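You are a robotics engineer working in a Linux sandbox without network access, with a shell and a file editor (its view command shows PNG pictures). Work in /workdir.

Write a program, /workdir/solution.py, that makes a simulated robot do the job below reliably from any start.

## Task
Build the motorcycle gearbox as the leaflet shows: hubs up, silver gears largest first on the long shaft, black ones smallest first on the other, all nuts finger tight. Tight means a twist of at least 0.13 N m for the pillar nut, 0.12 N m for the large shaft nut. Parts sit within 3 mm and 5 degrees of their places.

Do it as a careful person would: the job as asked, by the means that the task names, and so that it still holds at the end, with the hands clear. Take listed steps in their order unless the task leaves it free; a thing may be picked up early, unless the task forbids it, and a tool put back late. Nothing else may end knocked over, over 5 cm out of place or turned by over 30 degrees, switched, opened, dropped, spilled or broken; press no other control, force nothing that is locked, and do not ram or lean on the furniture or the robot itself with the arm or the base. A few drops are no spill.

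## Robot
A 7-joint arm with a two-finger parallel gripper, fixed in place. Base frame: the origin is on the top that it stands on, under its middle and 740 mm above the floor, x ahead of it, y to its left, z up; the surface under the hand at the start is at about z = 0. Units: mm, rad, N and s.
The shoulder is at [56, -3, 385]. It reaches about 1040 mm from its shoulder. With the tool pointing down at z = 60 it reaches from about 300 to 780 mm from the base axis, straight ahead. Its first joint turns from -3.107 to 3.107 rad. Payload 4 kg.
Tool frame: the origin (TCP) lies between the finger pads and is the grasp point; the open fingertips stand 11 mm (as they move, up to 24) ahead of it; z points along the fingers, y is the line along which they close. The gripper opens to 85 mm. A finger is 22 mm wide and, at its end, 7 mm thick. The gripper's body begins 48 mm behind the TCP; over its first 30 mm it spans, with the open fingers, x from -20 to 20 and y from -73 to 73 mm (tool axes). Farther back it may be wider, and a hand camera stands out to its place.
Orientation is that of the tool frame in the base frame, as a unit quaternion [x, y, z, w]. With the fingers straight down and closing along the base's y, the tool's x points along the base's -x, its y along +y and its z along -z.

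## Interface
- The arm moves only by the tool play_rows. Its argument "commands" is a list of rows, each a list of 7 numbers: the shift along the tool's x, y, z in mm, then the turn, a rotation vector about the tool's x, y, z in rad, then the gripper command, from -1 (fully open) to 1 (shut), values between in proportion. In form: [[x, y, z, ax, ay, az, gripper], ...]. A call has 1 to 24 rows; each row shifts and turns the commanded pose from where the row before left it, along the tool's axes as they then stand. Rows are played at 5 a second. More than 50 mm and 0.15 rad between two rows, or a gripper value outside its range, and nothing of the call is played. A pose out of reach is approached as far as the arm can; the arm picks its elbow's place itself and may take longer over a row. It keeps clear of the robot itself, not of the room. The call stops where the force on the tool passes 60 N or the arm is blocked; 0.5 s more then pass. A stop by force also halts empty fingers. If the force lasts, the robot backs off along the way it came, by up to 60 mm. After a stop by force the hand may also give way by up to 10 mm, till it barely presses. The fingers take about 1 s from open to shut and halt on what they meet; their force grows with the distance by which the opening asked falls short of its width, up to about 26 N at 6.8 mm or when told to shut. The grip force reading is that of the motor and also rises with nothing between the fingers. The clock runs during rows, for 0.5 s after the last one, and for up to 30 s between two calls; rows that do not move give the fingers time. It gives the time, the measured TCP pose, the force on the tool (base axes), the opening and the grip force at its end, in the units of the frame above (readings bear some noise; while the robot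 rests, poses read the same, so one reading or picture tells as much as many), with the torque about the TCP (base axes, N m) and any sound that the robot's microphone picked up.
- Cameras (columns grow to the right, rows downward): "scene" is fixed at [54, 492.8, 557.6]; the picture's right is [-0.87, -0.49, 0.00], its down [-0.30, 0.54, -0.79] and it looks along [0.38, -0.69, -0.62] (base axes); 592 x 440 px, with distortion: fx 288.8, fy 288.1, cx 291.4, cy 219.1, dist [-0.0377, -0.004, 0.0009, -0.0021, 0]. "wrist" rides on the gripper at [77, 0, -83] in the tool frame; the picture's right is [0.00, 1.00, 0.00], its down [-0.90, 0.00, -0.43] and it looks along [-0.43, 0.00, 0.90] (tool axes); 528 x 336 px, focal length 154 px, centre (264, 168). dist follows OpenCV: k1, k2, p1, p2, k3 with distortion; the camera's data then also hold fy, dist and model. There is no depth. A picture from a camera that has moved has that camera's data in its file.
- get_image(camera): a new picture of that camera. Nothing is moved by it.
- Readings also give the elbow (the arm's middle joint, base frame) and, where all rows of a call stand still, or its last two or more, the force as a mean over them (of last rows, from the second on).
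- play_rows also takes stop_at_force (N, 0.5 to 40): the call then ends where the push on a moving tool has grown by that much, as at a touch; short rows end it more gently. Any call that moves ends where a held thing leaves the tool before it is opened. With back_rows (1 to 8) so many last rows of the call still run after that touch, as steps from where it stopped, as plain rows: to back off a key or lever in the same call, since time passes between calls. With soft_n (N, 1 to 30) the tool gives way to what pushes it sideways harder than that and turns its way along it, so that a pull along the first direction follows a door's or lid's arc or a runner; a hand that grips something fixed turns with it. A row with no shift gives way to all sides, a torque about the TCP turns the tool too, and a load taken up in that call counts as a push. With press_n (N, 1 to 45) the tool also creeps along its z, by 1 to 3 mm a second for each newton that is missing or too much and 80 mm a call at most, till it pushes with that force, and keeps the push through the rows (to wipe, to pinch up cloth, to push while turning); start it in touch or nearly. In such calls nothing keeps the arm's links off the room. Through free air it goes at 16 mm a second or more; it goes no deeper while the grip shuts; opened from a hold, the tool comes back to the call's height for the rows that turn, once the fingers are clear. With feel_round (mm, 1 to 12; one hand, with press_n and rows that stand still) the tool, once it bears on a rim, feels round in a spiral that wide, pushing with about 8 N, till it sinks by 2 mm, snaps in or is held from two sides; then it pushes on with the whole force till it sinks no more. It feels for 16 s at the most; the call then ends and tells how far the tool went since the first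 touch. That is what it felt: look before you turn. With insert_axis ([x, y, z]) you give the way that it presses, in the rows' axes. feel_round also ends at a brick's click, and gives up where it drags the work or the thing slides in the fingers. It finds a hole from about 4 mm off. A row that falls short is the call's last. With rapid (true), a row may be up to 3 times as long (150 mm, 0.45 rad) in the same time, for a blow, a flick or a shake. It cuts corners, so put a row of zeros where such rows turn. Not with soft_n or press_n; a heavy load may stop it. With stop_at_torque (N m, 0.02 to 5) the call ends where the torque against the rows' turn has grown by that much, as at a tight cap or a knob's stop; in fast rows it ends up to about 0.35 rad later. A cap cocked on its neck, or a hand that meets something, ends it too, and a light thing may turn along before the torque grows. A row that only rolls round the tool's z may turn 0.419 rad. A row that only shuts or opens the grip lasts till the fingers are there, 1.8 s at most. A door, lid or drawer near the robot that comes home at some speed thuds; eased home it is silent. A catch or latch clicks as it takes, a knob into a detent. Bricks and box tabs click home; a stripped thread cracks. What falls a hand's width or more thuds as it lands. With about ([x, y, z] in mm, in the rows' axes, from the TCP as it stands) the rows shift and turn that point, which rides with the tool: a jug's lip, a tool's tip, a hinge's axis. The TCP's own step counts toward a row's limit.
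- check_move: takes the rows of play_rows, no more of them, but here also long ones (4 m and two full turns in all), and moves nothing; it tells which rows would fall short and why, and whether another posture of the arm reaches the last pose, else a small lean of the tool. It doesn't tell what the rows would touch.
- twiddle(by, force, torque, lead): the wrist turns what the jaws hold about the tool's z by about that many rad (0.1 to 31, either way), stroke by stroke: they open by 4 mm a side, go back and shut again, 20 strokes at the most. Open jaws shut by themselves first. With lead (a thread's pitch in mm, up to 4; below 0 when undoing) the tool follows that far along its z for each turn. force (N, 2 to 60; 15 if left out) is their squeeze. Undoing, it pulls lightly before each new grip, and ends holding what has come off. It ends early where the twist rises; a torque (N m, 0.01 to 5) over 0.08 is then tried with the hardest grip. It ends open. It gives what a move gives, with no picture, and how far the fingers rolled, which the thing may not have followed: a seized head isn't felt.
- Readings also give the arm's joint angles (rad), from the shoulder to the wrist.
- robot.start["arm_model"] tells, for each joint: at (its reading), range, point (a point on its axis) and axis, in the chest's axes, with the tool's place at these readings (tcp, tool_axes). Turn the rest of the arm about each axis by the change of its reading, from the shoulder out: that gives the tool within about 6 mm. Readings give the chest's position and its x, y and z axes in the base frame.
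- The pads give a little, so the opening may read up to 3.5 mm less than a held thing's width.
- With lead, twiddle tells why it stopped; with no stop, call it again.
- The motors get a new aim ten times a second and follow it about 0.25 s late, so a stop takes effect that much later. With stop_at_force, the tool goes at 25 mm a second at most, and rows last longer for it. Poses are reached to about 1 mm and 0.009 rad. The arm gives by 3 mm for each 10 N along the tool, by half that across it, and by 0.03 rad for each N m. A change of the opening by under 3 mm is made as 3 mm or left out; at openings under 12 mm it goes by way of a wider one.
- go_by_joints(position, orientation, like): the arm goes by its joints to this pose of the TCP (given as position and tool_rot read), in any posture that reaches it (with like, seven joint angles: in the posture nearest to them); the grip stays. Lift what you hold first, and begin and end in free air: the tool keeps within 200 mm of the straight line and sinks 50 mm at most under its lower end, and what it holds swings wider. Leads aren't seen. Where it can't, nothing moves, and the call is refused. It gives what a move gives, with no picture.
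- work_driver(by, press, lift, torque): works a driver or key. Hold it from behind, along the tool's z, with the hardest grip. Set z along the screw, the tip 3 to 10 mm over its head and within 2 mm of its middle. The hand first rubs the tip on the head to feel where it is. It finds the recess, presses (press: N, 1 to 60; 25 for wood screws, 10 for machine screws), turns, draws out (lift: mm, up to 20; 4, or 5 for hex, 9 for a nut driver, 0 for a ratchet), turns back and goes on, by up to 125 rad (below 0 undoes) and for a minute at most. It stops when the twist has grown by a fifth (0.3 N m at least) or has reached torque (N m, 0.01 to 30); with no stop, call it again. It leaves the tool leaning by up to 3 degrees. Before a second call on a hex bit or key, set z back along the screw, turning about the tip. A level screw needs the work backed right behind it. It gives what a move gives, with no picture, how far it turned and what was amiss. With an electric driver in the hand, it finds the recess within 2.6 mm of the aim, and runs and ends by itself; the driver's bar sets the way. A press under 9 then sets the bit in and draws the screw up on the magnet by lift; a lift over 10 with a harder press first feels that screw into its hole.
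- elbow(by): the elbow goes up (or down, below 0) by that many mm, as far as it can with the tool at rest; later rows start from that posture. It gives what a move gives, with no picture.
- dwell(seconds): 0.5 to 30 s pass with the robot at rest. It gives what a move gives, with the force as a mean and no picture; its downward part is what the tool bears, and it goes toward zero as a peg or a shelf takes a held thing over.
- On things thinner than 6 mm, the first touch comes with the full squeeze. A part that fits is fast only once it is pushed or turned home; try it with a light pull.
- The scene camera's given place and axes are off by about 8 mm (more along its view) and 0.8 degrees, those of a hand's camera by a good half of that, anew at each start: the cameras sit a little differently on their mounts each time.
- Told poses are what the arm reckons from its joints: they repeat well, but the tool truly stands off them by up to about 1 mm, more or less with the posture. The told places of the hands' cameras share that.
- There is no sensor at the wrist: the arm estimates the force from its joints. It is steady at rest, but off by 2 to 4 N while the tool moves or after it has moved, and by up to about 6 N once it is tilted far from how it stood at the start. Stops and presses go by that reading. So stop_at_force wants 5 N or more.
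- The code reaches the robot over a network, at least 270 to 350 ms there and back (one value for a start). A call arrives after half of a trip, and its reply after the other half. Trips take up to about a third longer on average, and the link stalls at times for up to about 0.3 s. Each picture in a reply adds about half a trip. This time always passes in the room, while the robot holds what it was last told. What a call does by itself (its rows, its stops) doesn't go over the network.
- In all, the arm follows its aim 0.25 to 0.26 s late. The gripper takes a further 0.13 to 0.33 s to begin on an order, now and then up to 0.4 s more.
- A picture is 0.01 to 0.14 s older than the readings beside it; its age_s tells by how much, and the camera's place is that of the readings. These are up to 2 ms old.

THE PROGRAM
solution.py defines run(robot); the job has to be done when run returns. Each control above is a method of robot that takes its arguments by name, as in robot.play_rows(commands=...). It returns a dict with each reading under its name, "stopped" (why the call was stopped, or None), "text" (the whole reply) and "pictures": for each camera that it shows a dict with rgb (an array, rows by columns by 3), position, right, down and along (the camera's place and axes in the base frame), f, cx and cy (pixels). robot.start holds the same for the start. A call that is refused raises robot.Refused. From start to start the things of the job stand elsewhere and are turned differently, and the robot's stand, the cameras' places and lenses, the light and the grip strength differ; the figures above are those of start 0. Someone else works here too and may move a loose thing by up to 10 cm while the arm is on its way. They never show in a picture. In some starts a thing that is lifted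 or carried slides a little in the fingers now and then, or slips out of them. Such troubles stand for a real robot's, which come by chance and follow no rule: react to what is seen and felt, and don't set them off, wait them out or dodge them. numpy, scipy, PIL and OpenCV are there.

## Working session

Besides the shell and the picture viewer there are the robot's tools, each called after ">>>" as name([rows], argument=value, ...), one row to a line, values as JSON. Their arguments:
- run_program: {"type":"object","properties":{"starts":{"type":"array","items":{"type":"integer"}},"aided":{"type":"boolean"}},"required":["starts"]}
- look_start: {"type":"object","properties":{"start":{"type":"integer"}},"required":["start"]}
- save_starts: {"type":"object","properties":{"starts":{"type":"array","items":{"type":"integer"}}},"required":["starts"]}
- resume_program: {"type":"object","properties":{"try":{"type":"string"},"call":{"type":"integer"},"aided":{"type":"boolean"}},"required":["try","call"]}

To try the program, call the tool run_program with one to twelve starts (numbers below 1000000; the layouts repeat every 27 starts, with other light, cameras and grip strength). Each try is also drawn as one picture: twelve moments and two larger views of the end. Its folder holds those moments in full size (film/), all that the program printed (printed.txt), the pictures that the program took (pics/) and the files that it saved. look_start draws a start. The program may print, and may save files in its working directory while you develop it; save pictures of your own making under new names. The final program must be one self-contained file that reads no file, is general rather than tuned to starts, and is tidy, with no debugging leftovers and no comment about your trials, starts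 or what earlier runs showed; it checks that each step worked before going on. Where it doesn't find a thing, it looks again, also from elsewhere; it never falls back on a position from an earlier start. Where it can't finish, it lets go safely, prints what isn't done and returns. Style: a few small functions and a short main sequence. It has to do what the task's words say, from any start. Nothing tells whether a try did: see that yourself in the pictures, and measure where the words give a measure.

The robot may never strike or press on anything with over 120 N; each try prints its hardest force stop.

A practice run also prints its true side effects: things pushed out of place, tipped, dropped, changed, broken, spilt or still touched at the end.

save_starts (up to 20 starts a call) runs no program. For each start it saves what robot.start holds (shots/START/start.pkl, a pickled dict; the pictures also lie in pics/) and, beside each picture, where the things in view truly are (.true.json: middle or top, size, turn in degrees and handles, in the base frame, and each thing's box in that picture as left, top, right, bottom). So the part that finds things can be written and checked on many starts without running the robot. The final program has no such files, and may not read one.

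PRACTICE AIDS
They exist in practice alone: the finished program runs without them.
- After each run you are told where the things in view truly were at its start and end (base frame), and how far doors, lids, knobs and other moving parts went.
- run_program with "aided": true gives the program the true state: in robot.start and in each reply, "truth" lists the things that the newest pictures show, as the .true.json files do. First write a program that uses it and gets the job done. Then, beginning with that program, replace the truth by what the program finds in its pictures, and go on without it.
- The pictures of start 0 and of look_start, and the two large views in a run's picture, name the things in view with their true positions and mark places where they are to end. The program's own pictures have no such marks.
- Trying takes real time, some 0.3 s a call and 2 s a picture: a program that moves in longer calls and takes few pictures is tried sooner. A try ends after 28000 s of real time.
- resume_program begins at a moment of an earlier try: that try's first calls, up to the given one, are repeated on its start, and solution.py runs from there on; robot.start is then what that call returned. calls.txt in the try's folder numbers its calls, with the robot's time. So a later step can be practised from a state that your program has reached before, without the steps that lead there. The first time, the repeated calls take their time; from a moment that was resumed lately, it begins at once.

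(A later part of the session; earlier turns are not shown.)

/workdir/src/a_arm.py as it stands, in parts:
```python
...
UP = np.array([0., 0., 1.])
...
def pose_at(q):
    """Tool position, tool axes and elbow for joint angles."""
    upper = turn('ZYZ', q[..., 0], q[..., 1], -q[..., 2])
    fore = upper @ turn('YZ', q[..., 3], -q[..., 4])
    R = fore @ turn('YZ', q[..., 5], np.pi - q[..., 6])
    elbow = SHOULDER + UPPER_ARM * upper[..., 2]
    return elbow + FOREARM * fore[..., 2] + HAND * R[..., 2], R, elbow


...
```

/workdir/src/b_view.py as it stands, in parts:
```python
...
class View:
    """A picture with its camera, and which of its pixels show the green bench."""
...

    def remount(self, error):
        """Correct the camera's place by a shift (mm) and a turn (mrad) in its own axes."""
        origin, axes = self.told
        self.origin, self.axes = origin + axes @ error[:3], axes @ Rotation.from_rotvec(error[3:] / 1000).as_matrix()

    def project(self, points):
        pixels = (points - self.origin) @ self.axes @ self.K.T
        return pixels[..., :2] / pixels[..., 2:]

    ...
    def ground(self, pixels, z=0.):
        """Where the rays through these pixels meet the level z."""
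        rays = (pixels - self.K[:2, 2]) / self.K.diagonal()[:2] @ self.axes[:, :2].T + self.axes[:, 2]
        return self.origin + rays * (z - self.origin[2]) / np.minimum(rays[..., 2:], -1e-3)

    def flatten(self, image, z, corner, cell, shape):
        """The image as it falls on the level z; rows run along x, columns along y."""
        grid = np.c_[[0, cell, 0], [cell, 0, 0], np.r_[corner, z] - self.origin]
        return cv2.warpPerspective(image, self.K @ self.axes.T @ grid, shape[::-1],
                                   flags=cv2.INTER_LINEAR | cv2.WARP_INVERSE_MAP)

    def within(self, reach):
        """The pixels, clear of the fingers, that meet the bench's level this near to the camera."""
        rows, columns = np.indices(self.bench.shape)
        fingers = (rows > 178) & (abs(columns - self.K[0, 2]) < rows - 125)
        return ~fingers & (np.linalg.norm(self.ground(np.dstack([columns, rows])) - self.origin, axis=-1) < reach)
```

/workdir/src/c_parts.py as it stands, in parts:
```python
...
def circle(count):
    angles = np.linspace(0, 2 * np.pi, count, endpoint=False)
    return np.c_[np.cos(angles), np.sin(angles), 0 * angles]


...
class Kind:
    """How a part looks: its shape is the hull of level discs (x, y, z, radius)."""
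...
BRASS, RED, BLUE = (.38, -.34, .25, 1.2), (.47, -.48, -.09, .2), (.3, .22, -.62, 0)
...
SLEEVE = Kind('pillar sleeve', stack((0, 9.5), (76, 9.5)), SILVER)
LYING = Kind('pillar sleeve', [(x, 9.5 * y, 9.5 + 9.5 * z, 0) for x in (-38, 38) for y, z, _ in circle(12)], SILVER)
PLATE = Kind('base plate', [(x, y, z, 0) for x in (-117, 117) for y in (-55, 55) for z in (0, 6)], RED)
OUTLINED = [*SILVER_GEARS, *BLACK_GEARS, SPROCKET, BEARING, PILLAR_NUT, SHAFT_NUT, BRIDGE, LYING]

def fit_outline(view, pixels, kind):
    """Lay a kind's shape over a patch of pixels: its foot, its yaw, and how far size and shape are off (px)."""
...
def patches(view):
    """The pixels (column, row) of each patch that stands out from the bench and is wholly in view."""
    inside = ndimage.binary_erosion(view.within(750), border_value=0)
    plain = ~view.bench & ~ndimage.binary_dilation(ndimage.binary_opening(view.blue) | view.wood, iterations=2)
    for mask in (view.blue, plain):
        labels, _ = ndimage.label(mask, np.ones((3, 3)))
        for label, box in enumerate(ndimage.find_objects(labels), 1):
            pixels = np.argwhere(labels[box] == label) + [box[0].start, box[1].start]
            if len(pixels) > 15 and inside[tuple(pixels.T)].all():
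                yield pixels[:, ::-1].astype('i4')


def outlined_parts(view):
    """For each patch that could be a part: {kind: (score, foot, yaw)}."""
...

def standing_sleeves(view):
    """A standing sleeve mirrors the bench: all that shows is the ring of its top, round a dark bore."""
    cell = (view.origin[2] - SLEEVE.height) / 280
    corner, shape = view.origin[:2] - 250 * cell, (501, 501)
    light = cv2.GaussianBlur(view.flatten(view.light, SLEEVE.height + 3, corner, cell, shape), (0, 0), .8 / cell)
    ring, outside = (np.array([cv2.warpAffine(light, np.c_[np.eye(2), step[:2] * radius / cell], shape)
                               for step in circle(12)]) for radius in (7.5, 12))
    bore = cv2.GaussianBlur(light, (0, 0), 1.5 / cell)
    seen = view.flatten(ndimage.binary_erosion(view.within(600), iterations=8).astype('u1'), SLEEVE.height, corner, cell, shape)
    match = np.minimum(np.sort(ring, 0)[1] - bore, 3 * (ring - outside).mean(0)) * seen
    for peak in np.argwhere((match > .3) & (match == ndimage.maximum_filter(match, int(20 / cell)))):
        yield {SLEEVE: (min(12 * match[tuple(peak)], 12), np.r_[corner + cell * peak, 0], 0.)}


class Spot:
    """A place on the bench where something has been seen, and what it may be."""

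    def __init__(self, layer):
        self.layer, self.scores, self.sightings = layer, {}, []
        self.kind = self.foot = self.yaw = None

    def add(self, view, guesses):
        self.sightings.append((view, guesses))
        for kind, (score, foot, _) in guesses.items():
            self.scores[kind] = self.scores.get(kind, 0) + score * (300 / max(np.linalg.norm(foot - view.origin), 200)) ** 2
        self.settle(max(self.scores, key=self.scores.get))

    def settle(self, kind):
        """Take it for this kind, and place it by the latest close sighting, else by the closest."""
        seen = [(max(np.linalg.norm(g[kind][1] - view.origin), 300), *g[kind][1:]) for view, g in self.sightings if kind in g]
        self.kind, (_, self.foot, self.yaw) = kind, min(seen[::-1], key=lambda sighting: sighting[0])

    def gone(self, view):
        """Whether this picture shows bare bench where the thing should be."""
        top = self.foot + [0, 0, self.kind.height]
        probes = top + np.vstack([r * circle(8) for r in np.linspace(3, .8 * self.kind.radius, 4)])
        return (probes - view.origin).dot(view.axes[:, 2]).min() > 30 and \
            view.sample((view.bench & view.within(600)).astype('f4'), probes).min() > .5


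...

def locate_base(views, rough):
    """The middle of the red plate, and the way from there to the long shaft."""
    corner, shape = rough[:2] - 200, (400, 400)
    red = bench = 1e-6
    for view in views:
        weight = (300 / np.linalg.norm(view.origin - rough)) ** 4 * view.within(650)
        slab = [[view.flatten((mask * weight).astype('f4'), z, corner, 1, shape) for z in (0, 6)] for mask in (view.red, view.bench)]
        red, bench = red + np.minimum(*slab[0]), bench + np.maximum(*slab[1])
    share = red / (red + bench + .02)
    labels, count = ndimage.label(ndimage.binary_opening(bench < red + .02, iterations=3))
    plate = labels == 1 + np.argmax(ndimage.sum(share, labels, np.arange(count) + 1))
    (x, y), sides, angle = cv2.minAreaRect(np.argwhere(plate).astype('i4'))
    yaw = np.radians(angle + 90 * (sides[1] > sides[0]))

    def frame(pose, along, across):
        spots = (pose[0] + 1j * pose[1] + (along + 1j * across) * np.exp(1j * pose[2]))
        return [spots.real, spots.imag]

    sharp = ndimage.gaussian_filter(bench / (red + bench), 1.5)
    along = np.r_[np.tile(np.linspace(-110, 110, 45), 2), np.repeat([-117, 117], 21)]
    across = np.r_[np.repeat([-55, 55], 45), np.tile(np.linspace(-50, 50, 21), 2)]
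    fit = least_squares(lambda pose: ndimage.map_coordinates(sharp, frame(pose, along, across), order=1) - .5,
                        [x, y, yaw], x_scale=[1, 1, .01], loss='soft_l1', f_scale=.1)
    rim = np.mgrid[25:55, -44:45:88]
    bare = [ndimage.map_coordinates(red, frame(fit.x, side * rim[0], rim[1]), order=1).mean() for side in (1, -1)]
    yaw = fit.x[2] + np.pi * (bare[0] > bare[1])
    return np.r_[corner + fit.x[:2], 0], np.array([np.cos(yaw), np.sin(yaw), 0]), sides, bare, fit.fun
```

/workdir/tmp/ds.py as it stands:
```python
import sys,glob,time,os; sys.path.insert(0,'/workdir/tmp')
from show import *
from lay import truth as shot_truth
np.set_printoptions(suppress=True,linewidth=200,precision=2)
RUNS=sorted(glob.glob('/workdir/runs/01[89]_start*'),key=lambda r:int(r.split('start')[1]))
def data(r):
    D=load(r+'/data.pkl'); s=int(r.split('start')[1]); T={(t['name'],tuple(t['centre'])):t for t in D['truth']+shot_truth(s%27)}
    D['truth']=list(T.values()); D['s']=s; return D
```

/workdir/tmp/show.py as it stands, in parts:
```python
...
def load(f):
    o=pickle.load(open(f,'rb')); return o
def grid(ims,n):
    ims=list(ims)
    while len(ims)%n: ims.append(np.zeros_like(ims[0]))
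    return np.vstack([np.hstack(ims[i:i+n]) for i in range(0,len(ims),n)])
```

View /workdir/tmp/a.png

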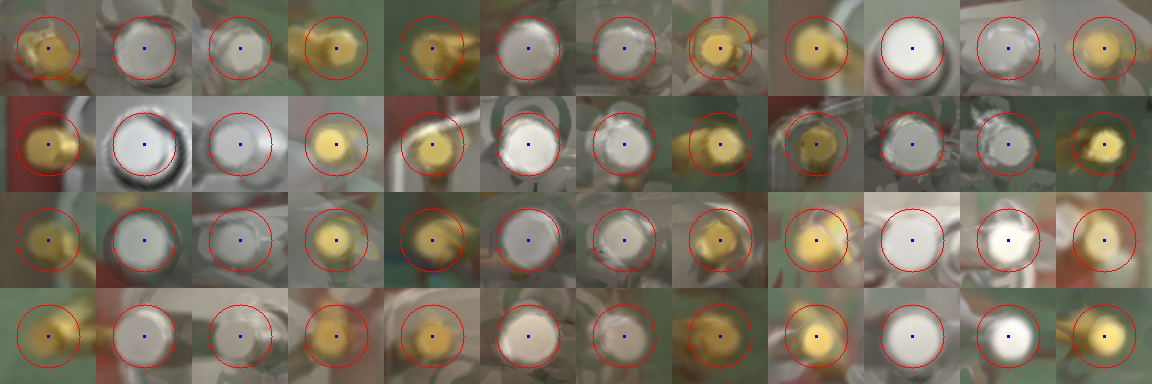

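```bash
cd /workdir; python - <<'E'
import pickle
o=pickle.load(open('shots/0/start.pkl','rb')); m=o['arm_model']
print({k:v for k,v in m.items() if k!='joints'} if isinstance(m,dict) else '')
print(str(m)[:1500])
E
python - <<'E'
s=open('/workdir/src/c_parts.py').read()
a=s.index('def locate_base')
s=s[:a]+'''def locate_base(views, rough):
    """The middle of the red plate, and the way from there to the long shaft."""
    corner, red, bench = rough[:2] - 200, 1e-6, 1e-6
    for view in views:
        weight = (300 / np.linalg.norm(view.origin - rough)) ** 4 * view.within(650)
        reds, greens = ([view.flatten((mask * weight).astype('f4'), z, corner, 1, (400, 400)) for z in (0, 6)]
                        for mask in (view.red, view.bench))
        red, bench = red + np.minimum(*reds), bench + np.maximum(*greens)
    labels, count = ndimage.label(ndimage.binary_opening(bench < red + .02, iterations=3))
    plate = labels == 1 + np.argmax(ndimage.sum(red, labels, np.arange(count) + 1))
    middle, sides, angle = cv2.minAreaRect(np.argwhere(plate).astype('i4'))

    def read(image, pose, offsets):
        places = pose[0] + 1j * pose[1] + offsets * np.exp(1j * pose[2])
        return ndimage.map_coordinates(image, [places.real, places.imag], order=1)

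    edges = np.r_[np.linspace(-110, 110, 45) + 55j, 117 + 1j * np.linspace(-50, 50, 21)]
    outward = np.where(edges.real < 117, 1j, 1)
    edges, outward = np.r_[edges, -edges], np.r_[outward, -outward]
    share = ndimage.gaussian_filter(bench / (red + bench), 1.5)
    fit = least_squares(lambda pose: read(share, pose, edges + pose[3] * outward) - .5,
                        [*middle, np.radians(angle + 90 * (sides[1] > sides[0])), 1],
                        x_scale=[1, 1, .01, 1], loss='soft_l1', f_scale=.1)
    if np.median(abs(fit.fun)) > .15 or abs(fit.x[3]) > 3:
        return None
    flanks = (np.arange(25, 55) + np.array([[44j], [-44j]])).ravel()  # the casting is wider by the long shaft
    yaw = fit.x[2] + np.pi * (read(red, fit.x, flanks).sum() > read(red, fit.x, -flanks).sum())
    return np.r_[corner + fit.x[:2], 0], np.array([np.cos(yaw), np.sin(yaw), 0])
'''
s=s.replace("PLATE = Kind('base plate', [(x, y, z, 0) for x in (-117, 117) for y in (-55, 55) for z in (0, 6)], RED)\n","")
s=s.replace("inside = ndimage.binary_erosion(view.within(750), border_value=0)","inside = ndimage.binary_erosion(view.within(750))")
a=s.index('def standing_sleeves'); b=s.index('class Spot')
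s=s[:a]+'''def standing_sleeves(view):
    """A standing sleeve mirrors the bench: all that shows is the ring of its top, round a dark bore."""
    top = SLEEVE.height
    cell = max(view.origin[2] - top, 150) / 280
    corner, shape = view.origin[:2] - 250 * cell, (501, 501)
    light = cv2.GaussianBlur(view.flatten(view.light, top, corner, cell, shape), (0, 0), .8 / cell)
    ring, outside = (np.array([cv2.warpAffine(light, np.c_[np.eye(2), step[:2] * radius / cell], shape)
                               for step in circle(12)]) for radius in (7.7, 12.5))
    bore = cv2.GaussianBlur(light, (0, 0), 1.5 / cell)
    seen = view.flatten(ndimage.binary_erosion(view.within(600) & ~view.fingers, iterations=6).astype('u1'), top, corner, cell, shape)
    match = np.minimum(np.sort(ring, 0)[1] - bore, 3 * (ring - outside).mean(0)) * seen
    centred = cv2.GaussianBlur((ring - outside).mean(0), (0, 0), 1 / cell)
    for peak in np.argwhere((match > .3) & (match == ndimage.maximum_filter(match, int(20 / cell)))):
        near = np.argwhere(np.ones((int(6 / cell) | 1,) * 2)) - int(6 / cell) // 2 + np.clip(peak, 10, 490)
        weights = np.maximum(centred[tuple(near.T)] - .8 * centred[tuple(near.T)].max(), 0) + 1e-9
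        yield {SLEEVE: (min(15 * match[tuple(peak)], 12), np.r_[corner + cell * weights @ near / weights.sum(), 0], 0.)}


'''+s[b:]
open('/workdir/src/c_parts.py','w').write(s)
s=open('/workdir/src/b_view.py').read()
a=s.index('    def within')
s=s[:a]+'''    def within(self, reach):
        """The pixels that meet the bench's level this near to the camera."""
        return np.linalg.norm(self.ground(np.dstack(np.indices(self.bench.shape)[::-1])) - self.origin, axis=-1) < reach
'''
s=s.replace('''
    def remount''','''        rows, columns = np.indices(self.bench.shape)
        self.fingers = (rows > 178) & (abs(columns - self.K[0, 2]) < rows - 125)

    def remount''')
open('/workdir/src/b_view.py','w').write(s)
E
cat > tmp/d9.py <<'E'
from d5 import *
for r in RUNS:
    D=data(r); err=np.load(r+'/err.npy')[0]; S=[t for t in D['truth'] if 'sleeve' in t['name'] and t['centre'][2]>30]; res=[[] for _ in S]; V=[]; junk=0
    for w in D['views']:
        v=View(w['pic']); v.remount(err); V.append(v); G=[g[SLEEVE] for g in standing_sleeves(v)]; junk+=len(G)
        for t,o in zip(S,res):
            top=np.r_[t['centre'][:2],t['foot_top_z'][1]]; d=np.linalg.norm(top-v.origin)
            if (top-v.origin)@v.axes[:,2]<60 or d>450: continue
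            u=v.project(top)
            if u.min()<12 or u[0]>516 or u[1]>324 or v.fingers[int(u[1])+6,int(u[0])]: continue
            hits=[(np.linalg.norm(v.ground(v.project(f+76*UP),top[2])-top),sc,v.ground(v.project(f+76*UP),top[2])-top) for sc,f,_ in G]
            e=min(hits,key=lambda h:h[0]) if hits else (99,0,0)
            o.append((d,np.degrees(np.arccos((v.origin[2]-top[2])/d)),e[0],e[1],*(e[2][:2] if e[0]<6 else (0,0))))
    c,e=locate_base([v for v,w in zip(V,D['views']) if w['tag'] in('base','survey')],D['base']); print(D['s'],c,np.degrees(np.arctan2(e[1],e[0])).round(2),'rings/view',round(junk/len(V),1))
    for t,o in zip(S,res):
        o=np.array(o); ok=o[:,2]<6; st=o[:,1]<40; g=o[ok&st]
        print('   z',t['foot_top_z'][1],f'steep {ok[st].sum()}/{st.sum()} flat {ok[~st].sum()}/{(~st).sum()} score {g[:,3].mean():.0f} mean',g[:,4:].mean(0),'sd',g[:,4:].std(0),'missed',o[st&~ok][:,:2].round().tolist())
E
python tmp/d9.py
```

```text
{'at': [-0.95679, 0.30264, 0.09582, 1.56835, -0.03211, 1.27357, -2.08584], 'range': [[-3.05433, 3.05433], [-2.19911, 2.19911], [-3.05433, 3.05433], [0.03491, 2.53073], [-3.05433, 3.05433], [-2.04204, 2.04204], [-3.05433, 3.05433]], 'point': [[60.0, 0.0, -128.3], [55.6, -3.1, 0.0], [86.5, -58.0, 200.9], [128.2, -106.1, 401.5], [231.6, -276.4, 340.0], [281.5, -364.5, 308.8], [281.8, -364.0, 141.3]], 'axis': [[0.0, 0.0, 1.0], [0.8174, 0.5761, 0.0], [-0.1717, 0.2436, -0.9546], [0.8662, 0.4988, -0.0285], [-0.4696, 0.8323, 0.2944], [0.8713, 0.4908, 0.0023], [-0.0012, -0.0025, 1.0]], 'slides': [False, False, False, False, False, False, False], 'tcp': [282.0, -363.6, -0.7], 'tool_axes': [[-1.0, 0.002, -0.0012], [0.002, 1.0, 0.0025], [0.0012, 0.0025, -1.0]]}
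{'at': [-0.95679, 0.30264, 0.09582, 1.56835, -0.03211, 1.27357, -2.08584], 'range': [[-3.05433, 3.05433], [-2.19911, 2.19911], [-3.05433, 3.05433], [0.03491, 2.53073], [-3.05433, 3.05433], [-2.04204, 2.04204], [-3.05433, 3.05433]], 'point': [[60.0, 0.0, -128.3], [55.6, -3.1, 0.0], [86.5, -58.0, 200.9], [128.2, -106.1, 401.5], [231.6, -276.4, 340.0], [281.5, -364.5, 308.8], [281.8, -364.0, 141.3]], 'axis': [[0.0, 0.0, 1.0], [0.8174, 0.5761, 0.0], [-0.1717, 0.2436, -0.9546], [0.8662, 0.4988, -0.0285], [-0.4696, 0.8323, 0.2944], [0.8713, 0.4908, 0.0023], [-0.0012, -0.0025, 1.0]], 'slides': [False, False, False, False, False, False, False], 'tcp': [282.0, -363.6, -0.7], 'tool_axes': [[-1.0, 0.002, -0.0012], [0.002, 1.0, 0.0025], [0.0012, 0.0025, -1.0]]}
109 [318.47 -34.9    0.  ] -135.12 rings/view 3.6
   z 76.0 steep 5/5 flat 1/2 score 12 mean [-0.24  0.52] sd [0.29 0.61] missed []
   z 76.0 steep 8/8 flat 0/0 score 12 mean [ 0.51 -0.16] sd [1.22 0.41] missed []
111 [298.09 250.53   0.  ] 0.23 rings/view 4.6
   z 82.0 steep 9/9 flat 0/0 score 12 mean [-1.92  0.27] sd [0.55 0.51] missed []
   z 76.0 steep 4/4 flat 0/0 score 12 mean [-2.16  0.15] sd [0.64 0.52] missed []
112 [283.26 -70.54   0.  ] -134.91 rings/view 3.7
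   z 76.0 steep 6/6 flat 0/1 score 11 mean [0.45 0.3 ] sd [0.63 0.84] missed []
   z 76.0 steep 6/6 flat 0/0 score 11 mean [0.19 0.78] sd [0.92 1.12] missed []
114 [250.27 100.28   0.  ] -89.86 rings/view 3.1
   z 76.0 steep 4/4 flat 1/3 score 12 mean [-0.37  0.58] sd [0.48 0.49] missed []
   z 76.0 steep 3/3 flat 2/2 score 12 mean [-0.58  0.28] sd [0.59 0.89] missed []
115 [317.42 -34.43   0.  ] -135.03 rings/view 5.0
   z 76.0 steep 8/8 flat 0/1 score 12 mean [-1.48  0.96] sd [0.53 0.45] missed []
116 [319.57 -36.54   0.  ] -135.0 rings/view 5.3
   z 76.0 steep 6/6 flat 2/6 score 12 mean [ 1.18 -1.42] sd [0.93 1.09] missed []
   z 76.0 steep 7/7 flat 0/2 score 12 mean [ 1.38 -1.92] sd [0.69 0.67] missed []
118 [249.91 149.01   0.  ] -90.05 rings/view 3.9
   z 88.0 steep 5/5 flat 0/3 score 12 mean [-0.23 -0.94] sd [0.6  0.99] missed []
120 [399.7  251.67   0.  ] 0.1 rings/view 3.6
   z 76.0 steep 8/9 flat 1/2 score 12 mean [-0.69  1.12] sd [0.84 1.14] missed [[410.0, 33.0]]
121 [389.44 -35.45   0.  ] -44.86 rings/view 2.7
   z 76.0 steep 5/6 flat 1/2 score 12 mean [0.79 0.13] sd [0.47 0.64] missed [[396.0, 30.0]]
   z 76.0 steep 4/4 flat 1/3 score 12 mean [-0.44 -1.2 ] sd [0.56 0.86] missed []
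124 [ 548.31 -200.2     0.  ] -179.99 rings/view 4.4
   z 76.0 steep 5/5 flat 0/1 score 11 mean [-1.42  0.36] sd [0.37 0.83] missed []
   z 76.0 steep 5/5 flat 0/2 score 12 mean [-1.02  0.13] sd [0.36 0.95] missed []
126 [460.25 105.72   0.  ] -134.99 rings/view 3.7
   z 76.0 steep 3/3 flat 1/2 score 11 mean [-0.33 -0.88] sd [0.38 0.55] missed []
130 [319.16 -34.76   0.  ] -135.01 rings/view 2.6
   z 88.0 steep 4/4 flat 1/3 score 12 mean [-0.2   0.65] sd [0.46 0.7 ] missed []
   z 82.0 steep 8/8 flat 1/3 score 12 mean [0.27 0.03] sd [0.77 0.35] missed []
```

```bash
cd /workdir; cat > tmp/d10.py <<'E'
from d5 import *
rows=[]
for r in RUNS:
    D=data(r); err=np.load(r+'/err.npy')[1]; o=[]
    for w in D['views']:
        if w['tag']=='survey': continue
        v=View(w['pic']); v.remount(err)
        for G in outlined_parts(v):
            for t in D['truth']:
                c=np.array(t['centre'])
                for k,(sc,f,y) in G.items():
                    if k.name==t['name'] and np.linalg.norm(f[:2]-c[:2])<6 and (k is LYING)==('sleeve' in k.name and c[2]<20):
                        d=c-v.origin; u=d[:2]/np.linalg.norm(d[:2])
                        o.append([k.name,np.linalg.norm(d),np.degrees(np.arctan2(np.linalg.norm(d[:2]),-d[2])),f[:2]-c[:2],u,sc,(np.degrees(y)-t['yaw']+45)%90-45])
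    m=np.median([x[3] for x in o if x[2]<15],0)
    rows+=[(n,d,a,(e-m)@u,np.cross(u,e-m),sc,y) for n,d,a,e,u,sc,y in o]
names=np.array([r[0] for r in rows]); X=np.array([r[1:] for r in rows])
for n in sorted(set(names)):
    out=f'{n:21s}'
    for lo,hi in ((0,12),(12,32),(32,45)):
        x=X[(names==n)&(X[:,1]>lo)&(X[:,1]<=hi)&(X[:,0]<400)]
        if len(x): out+=f'| n={len(x):2d} along {x[:,2].mean():5.2f} sd {x[:,2].std():.2f} {x[:,3].std():.2f} sc {x[:,4].min():2.0f} {x[:,4].mean():2.0f} '
    print(out)
    if 'bridge' in n or 'sleeve' in n: print('      yaw',X[(names==n)&(X[:,0]<400),5].round(1))
E
python tmp/d10.py 2>&1 | grep -v Deprec
```

```text
  rows+=[(n,d,a,(e-m)@u,np.cross(u,e-m),sc,y) for n,d,a,e,u,sc,y in o]
bearing bridge       | n= 6 along -0.32 sd 0.52 0.44 sc 11 11 | n=10 along -0.55 sd 1.20 1.59 sc 10 13 | n=21 along  0.43 sd 1.45 0.83 sc  6 13 
      yaw [-0.4 -0.5  1.   0.6  0.3 -2.   0.3  0.2  0.6 -0.2 -0.3 -0.3 -0.3 -0.2 -0.6  0.3  0.3  0.3 -0.3  0.3  0.1  0.   0.2  0.4  2.9  0.6 -1.7 -0.4 -0.3  0.6 -0.2 -0.2  0.3  0.3  0.8  0.5  1.2  0.7  0.5
  2.6  0.6  0.4  0.2  0.5  0.3 -2.7  0.  -0.4 -0.5]
front sprocket       | n=12 along -0.27 sd 0.62 0.49 sc 15 18 | n=10 along -0.72 sd 0.74 0.87 sc 13 17 | n=11 along -0.71 sd 0.77 0.48 sc 10 15 
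large black gear     | n=11 along -0.29 sd 0.65 0.44 sc 19 21 | n=21 along -0.78 sd 0.60 0.30 sc  9 17 | n=13 along -0.72 sd 0.56 0.38 sc 11 14 
large shaft nut      | n= 3 along -0.04 sd 0.81 0.04 sc 12 12 | n= 6 along -0.58 sd 0.43 0.35 sc 10 11 | n=12 along -1.03 sd 0.56 0.47 sc  9 12 
large silver gear    | n=15 along -0.09 sd 0.44 0.47 sc 12 18 | n=30 along  0.14 sd 0.59 0.48 sc 10 13 | n=19 along  0.08 sd 0.70 0.54 sc  8 13 
largest black gear   | n= 8 along -0.10 sd 0.28 0.31 sc 18 19 | n=15 along -0.74 sd 0.51 0.48 sc 14 18 | n=25 along -1.11 sd 0.78 0.41 sc  9 13 
largest silver gear  | n=14 along  0.04 sd 0.45 0.47 sc 14 19 | n=21 along  0.14 sd 0.81 0.46 sc  5 12 | n=25 along  0.20 sd 0.81 0.47 sc  9 12 
pillar nut           | n=28 along -0.09 sd 0.52 0.36 sc  6 11 | n=60 along -0.44 sd 0.49 0.49 sc  1 11 | n=42 along -0.59 sd 0.59 0.38 sc  2 11 
pillar sleeve        | n= 1 along  1.82 sd 0.00 0.00 sc  8  8 | n= 3 along -0.36 sd 0.34 0.50 sc 10 11 
      yaw [ 3.4  3.1 -0.2 -2.   0.8  0.3]
red shaft bearing    | n=28 along -0.13 sd 0.40 0.46 sc 11 13 | n=54 along  0.82 sd 0.52 0.43 sc  8 12 | n=52 along  1.41 sd 0.69 0.52 sc  5 11 
small black gear     | n=17 along -0.01 sd 0.51 0.62 sc 18 21 | n=20 along -0.21 sd 0.42 0.42 sc 12 16 | n=17 along -0.70 sd 0.54 0.65 sc 11 13 
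small silver gear    | n=13 along -0.10 sd 0.33 0.30 sc 13 20 | n=27 along  0.19 sd 0.47 0.45 sc  9 13 | n=13 along  0.38 sd 0.52 0.34 sc  8 12 
smallest black gear  | n=15 along -0.22 sd 0.47 0.66 sc 14 19 | n=40 along -0.16 sd 0.34 0.40 sc  8 14 | n=31 along -0.13 sd 0.71 0.47 sc  8 11 
smallest silver gear | n=15 along -0.12 sd 0.49 0.85 sc 11 19 | n=25 along  0.35 sd 0.72 0.70 sc 10 12 | n=18 along  1.06 sd 0.75 0.48 sc 12 13 
```

```bash
cd /workdir; cat > tmp/d11.py <<'E'
from d5 import *
for r in RUNS:
    D=data(r); err=np.load(r+'/err.npy')[1]
    for t in D['truth']:
        k=LYING if 'sleeve' in t['name'] and t['centre'][2]<20 else BRIDGE if 'bridge' in t['name'] and D['s'] in (112,116,121) else None
        if k is None: continue
        c=np.array(t['centre']); print(D['s'],t['name'])
        for w in D['views']:
            if np.linalg.norm(c-w['pic']['position'])>(480 if k is LYING else 300): continue
            v=View(w['pic']); v.remount(err); u=v.project(c)
            if (c-v.origin)@v.axes[:,2]<50 or u.min()<20 or u[0]>508 or u[1]>316 or v.fingers[int(u[1])+8,int(u[0])]: continue
            P=[p for p in patches(v) if np.linalg.norm(p-u,axis=1).min()<6]
            if not P: print('    no patch',np.linalg.norm(c-v.origin).round()); continue
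            p=min(P,key=lambda p:np.linalg.norm(p.mean(0)-u)); at=p[:,1],p[:,0]; f,y,sz,sh=fit_outline(v,p,k)
            print('   ',np.linalg.norm(c-v.origin).round(),np.array([np.percentile(v.tone[at],85),np.percentile(v.tint[at][:,0],10),np.median(v.tint[at][:,1])]),(f-c)[:2],round(np.degrees(y)),round(sz,1),round(sh,1))
E
python tmp/d11.py 2>&1
```

```text
112 bearing bridge
    no patch 177.0
115 pillar sleeve
    417.0 [ 0.52 -0.22 -0.09] [-3.92 -0.38] -14 0.2 0.4
    411.0 [ 0.74 -0.19 -0.12] [-1.58 -0.5 ] -17 -0.4 0.3
    454.0 [ 0.95 -0.21 -0.13] [-0.52  0.05] -18 -0.4 0.4
    398.0 [ 1.07 -0.24 -0.1 ] [-0.98 -0.19] -14 -0.2 0.6
    399.0 [ 1.08 -0.24 -0.12] [-1.04 -0.93] -14 0.1 0.7
    435.0 [ 1.12 -0.23 -0.16] [0.24 1.47] -19 -0.3 0.4
    175.0 [ 0.72 -0.22 -0.1 ] [-6.08 -1.26] -13 2.2 1.6
116 bearing bridge
    no patch 182.0
118 pillar sleeve
    468.0 [ 0.46 -0.22 -0.1 ] [-10.91   7.35] -22 2.5 1.4
    444.0 [ 0.65 -0.19 -0.15] [-0.43 -1.96] -16 -0.2 0.7
    445.0 [ 1.06 -0.19 -0.17] [ 0.17 -0.83] -16 -0.4 0.6
    464.0 [ 0.57 -0.24 -0.1 ] [ 2.61 -0.2 ] -14 -0.8 0.4
    334.0 [ 0.87 -0.18 -0.17] [16.22 21.15] 23 5.1 2.6
    189.0 [ 1.14 -0.18 -0.17] [ 0.17 -0.48] -13 -0.3 1.2
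    179.0 [ 1.06 -0.19 -0.17] [-1.91  0.01] -15 0.8 1.8
    189.0 [ 0.7  -0.23 -0.12] [-21.92  -0.62] -7 12.1 5.1
    no patch 442.0
120 pillar sleeve
    442.0 [ 1.08 -0.17 -0.16] [-0.53  0.45] 86 -0.5 0.3
    456.0 [ 1.04 -0.18 -0.14] [-0.25 -0.52] 84 -0.2 0.4
    421.0 [ 0.98 -0.17 -0.18] [-0.58  1.94] 86 0.0 0.7
    440.0 [ 1.18 -0.17 -0.21] [-5.06  2.54] 85 0.7 1.3
    284.0 [ 1.09 -0.17 -0.19] [-0.53  1.37] 85 0.1 0.3
    198.0 [ 1.07 -0.18 -0.17] [0.73 1.16] 84 -0.5 0.4
    no patch 410.0
121 bearing bridge
    233.0 [ 0.14  0.29 -0.68] [-0.03  0.82] 43 0.9 0.4
    no patch 184.0
126 pillar sleeve
    427.0 [ 0.99 -0.2  -0.15] [-7.63 10.32] -46 3.4 1.8
    215.0 [ 0.96 -0.2  -0.16] [-8.83 11.53] -48 6.4 4.9
```

```bash
cd /workdir; cat > tmp/d12.py <<'E'
from d5 import *
ims=[]
for r in RUNS:
    D=data(r); err=np.load(r+'/err.npy')[1]
    for t in D['truth']:
        if not('sleeve' in t['name'] and t['centre'][2]<20): continue
        c=np.array(t['centre']); row=[]
        for w in D['views']:
            d=np.linalg.norm(c-w['pic']['position'])
            if d>600: continue
            v=View(w['pic']); v.remount(err); u=v.project(c)
            if (c-v.origin)@v.axes[:,2]<50 or u.min()<20 or u[0]>508 or u[1]>316 or v.fingers[int(u[1])+8,int(u[0])]: continue
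            n=int(153*150/d); f=lambda a:cv2.resize(cv2.getRectSubPix(a,(n,n),tuple(map(float,u))),(150,150),interpolation=cv2.INTER_NEAREST)
            plain = ~v.bench & ~ndimage.binary_dilation(ndimage.binary_opening(v.blue) | v.wood, iterations=2)
            bright=plain&(v.tone>.1)&(v.tint[...,0]>-.33)&(v.tint[...,1]<0)
            row.append((d,np.hstack([f(w['pic']['rgb'])[...,::-1],f(np.dstack([bright,plain,~v.bench]).astype('u1')*255)])))
        row.sort(key=lambda x:x[0]); row=[x[1] for x in row[:5]]; ims+=row+[row[0]*0]*(5-len(row))
cv2.imwrite('tmp/a.png',grid(ims,5))
E
python tmp/d12.py 2>&1
```

```text
(no output)
```

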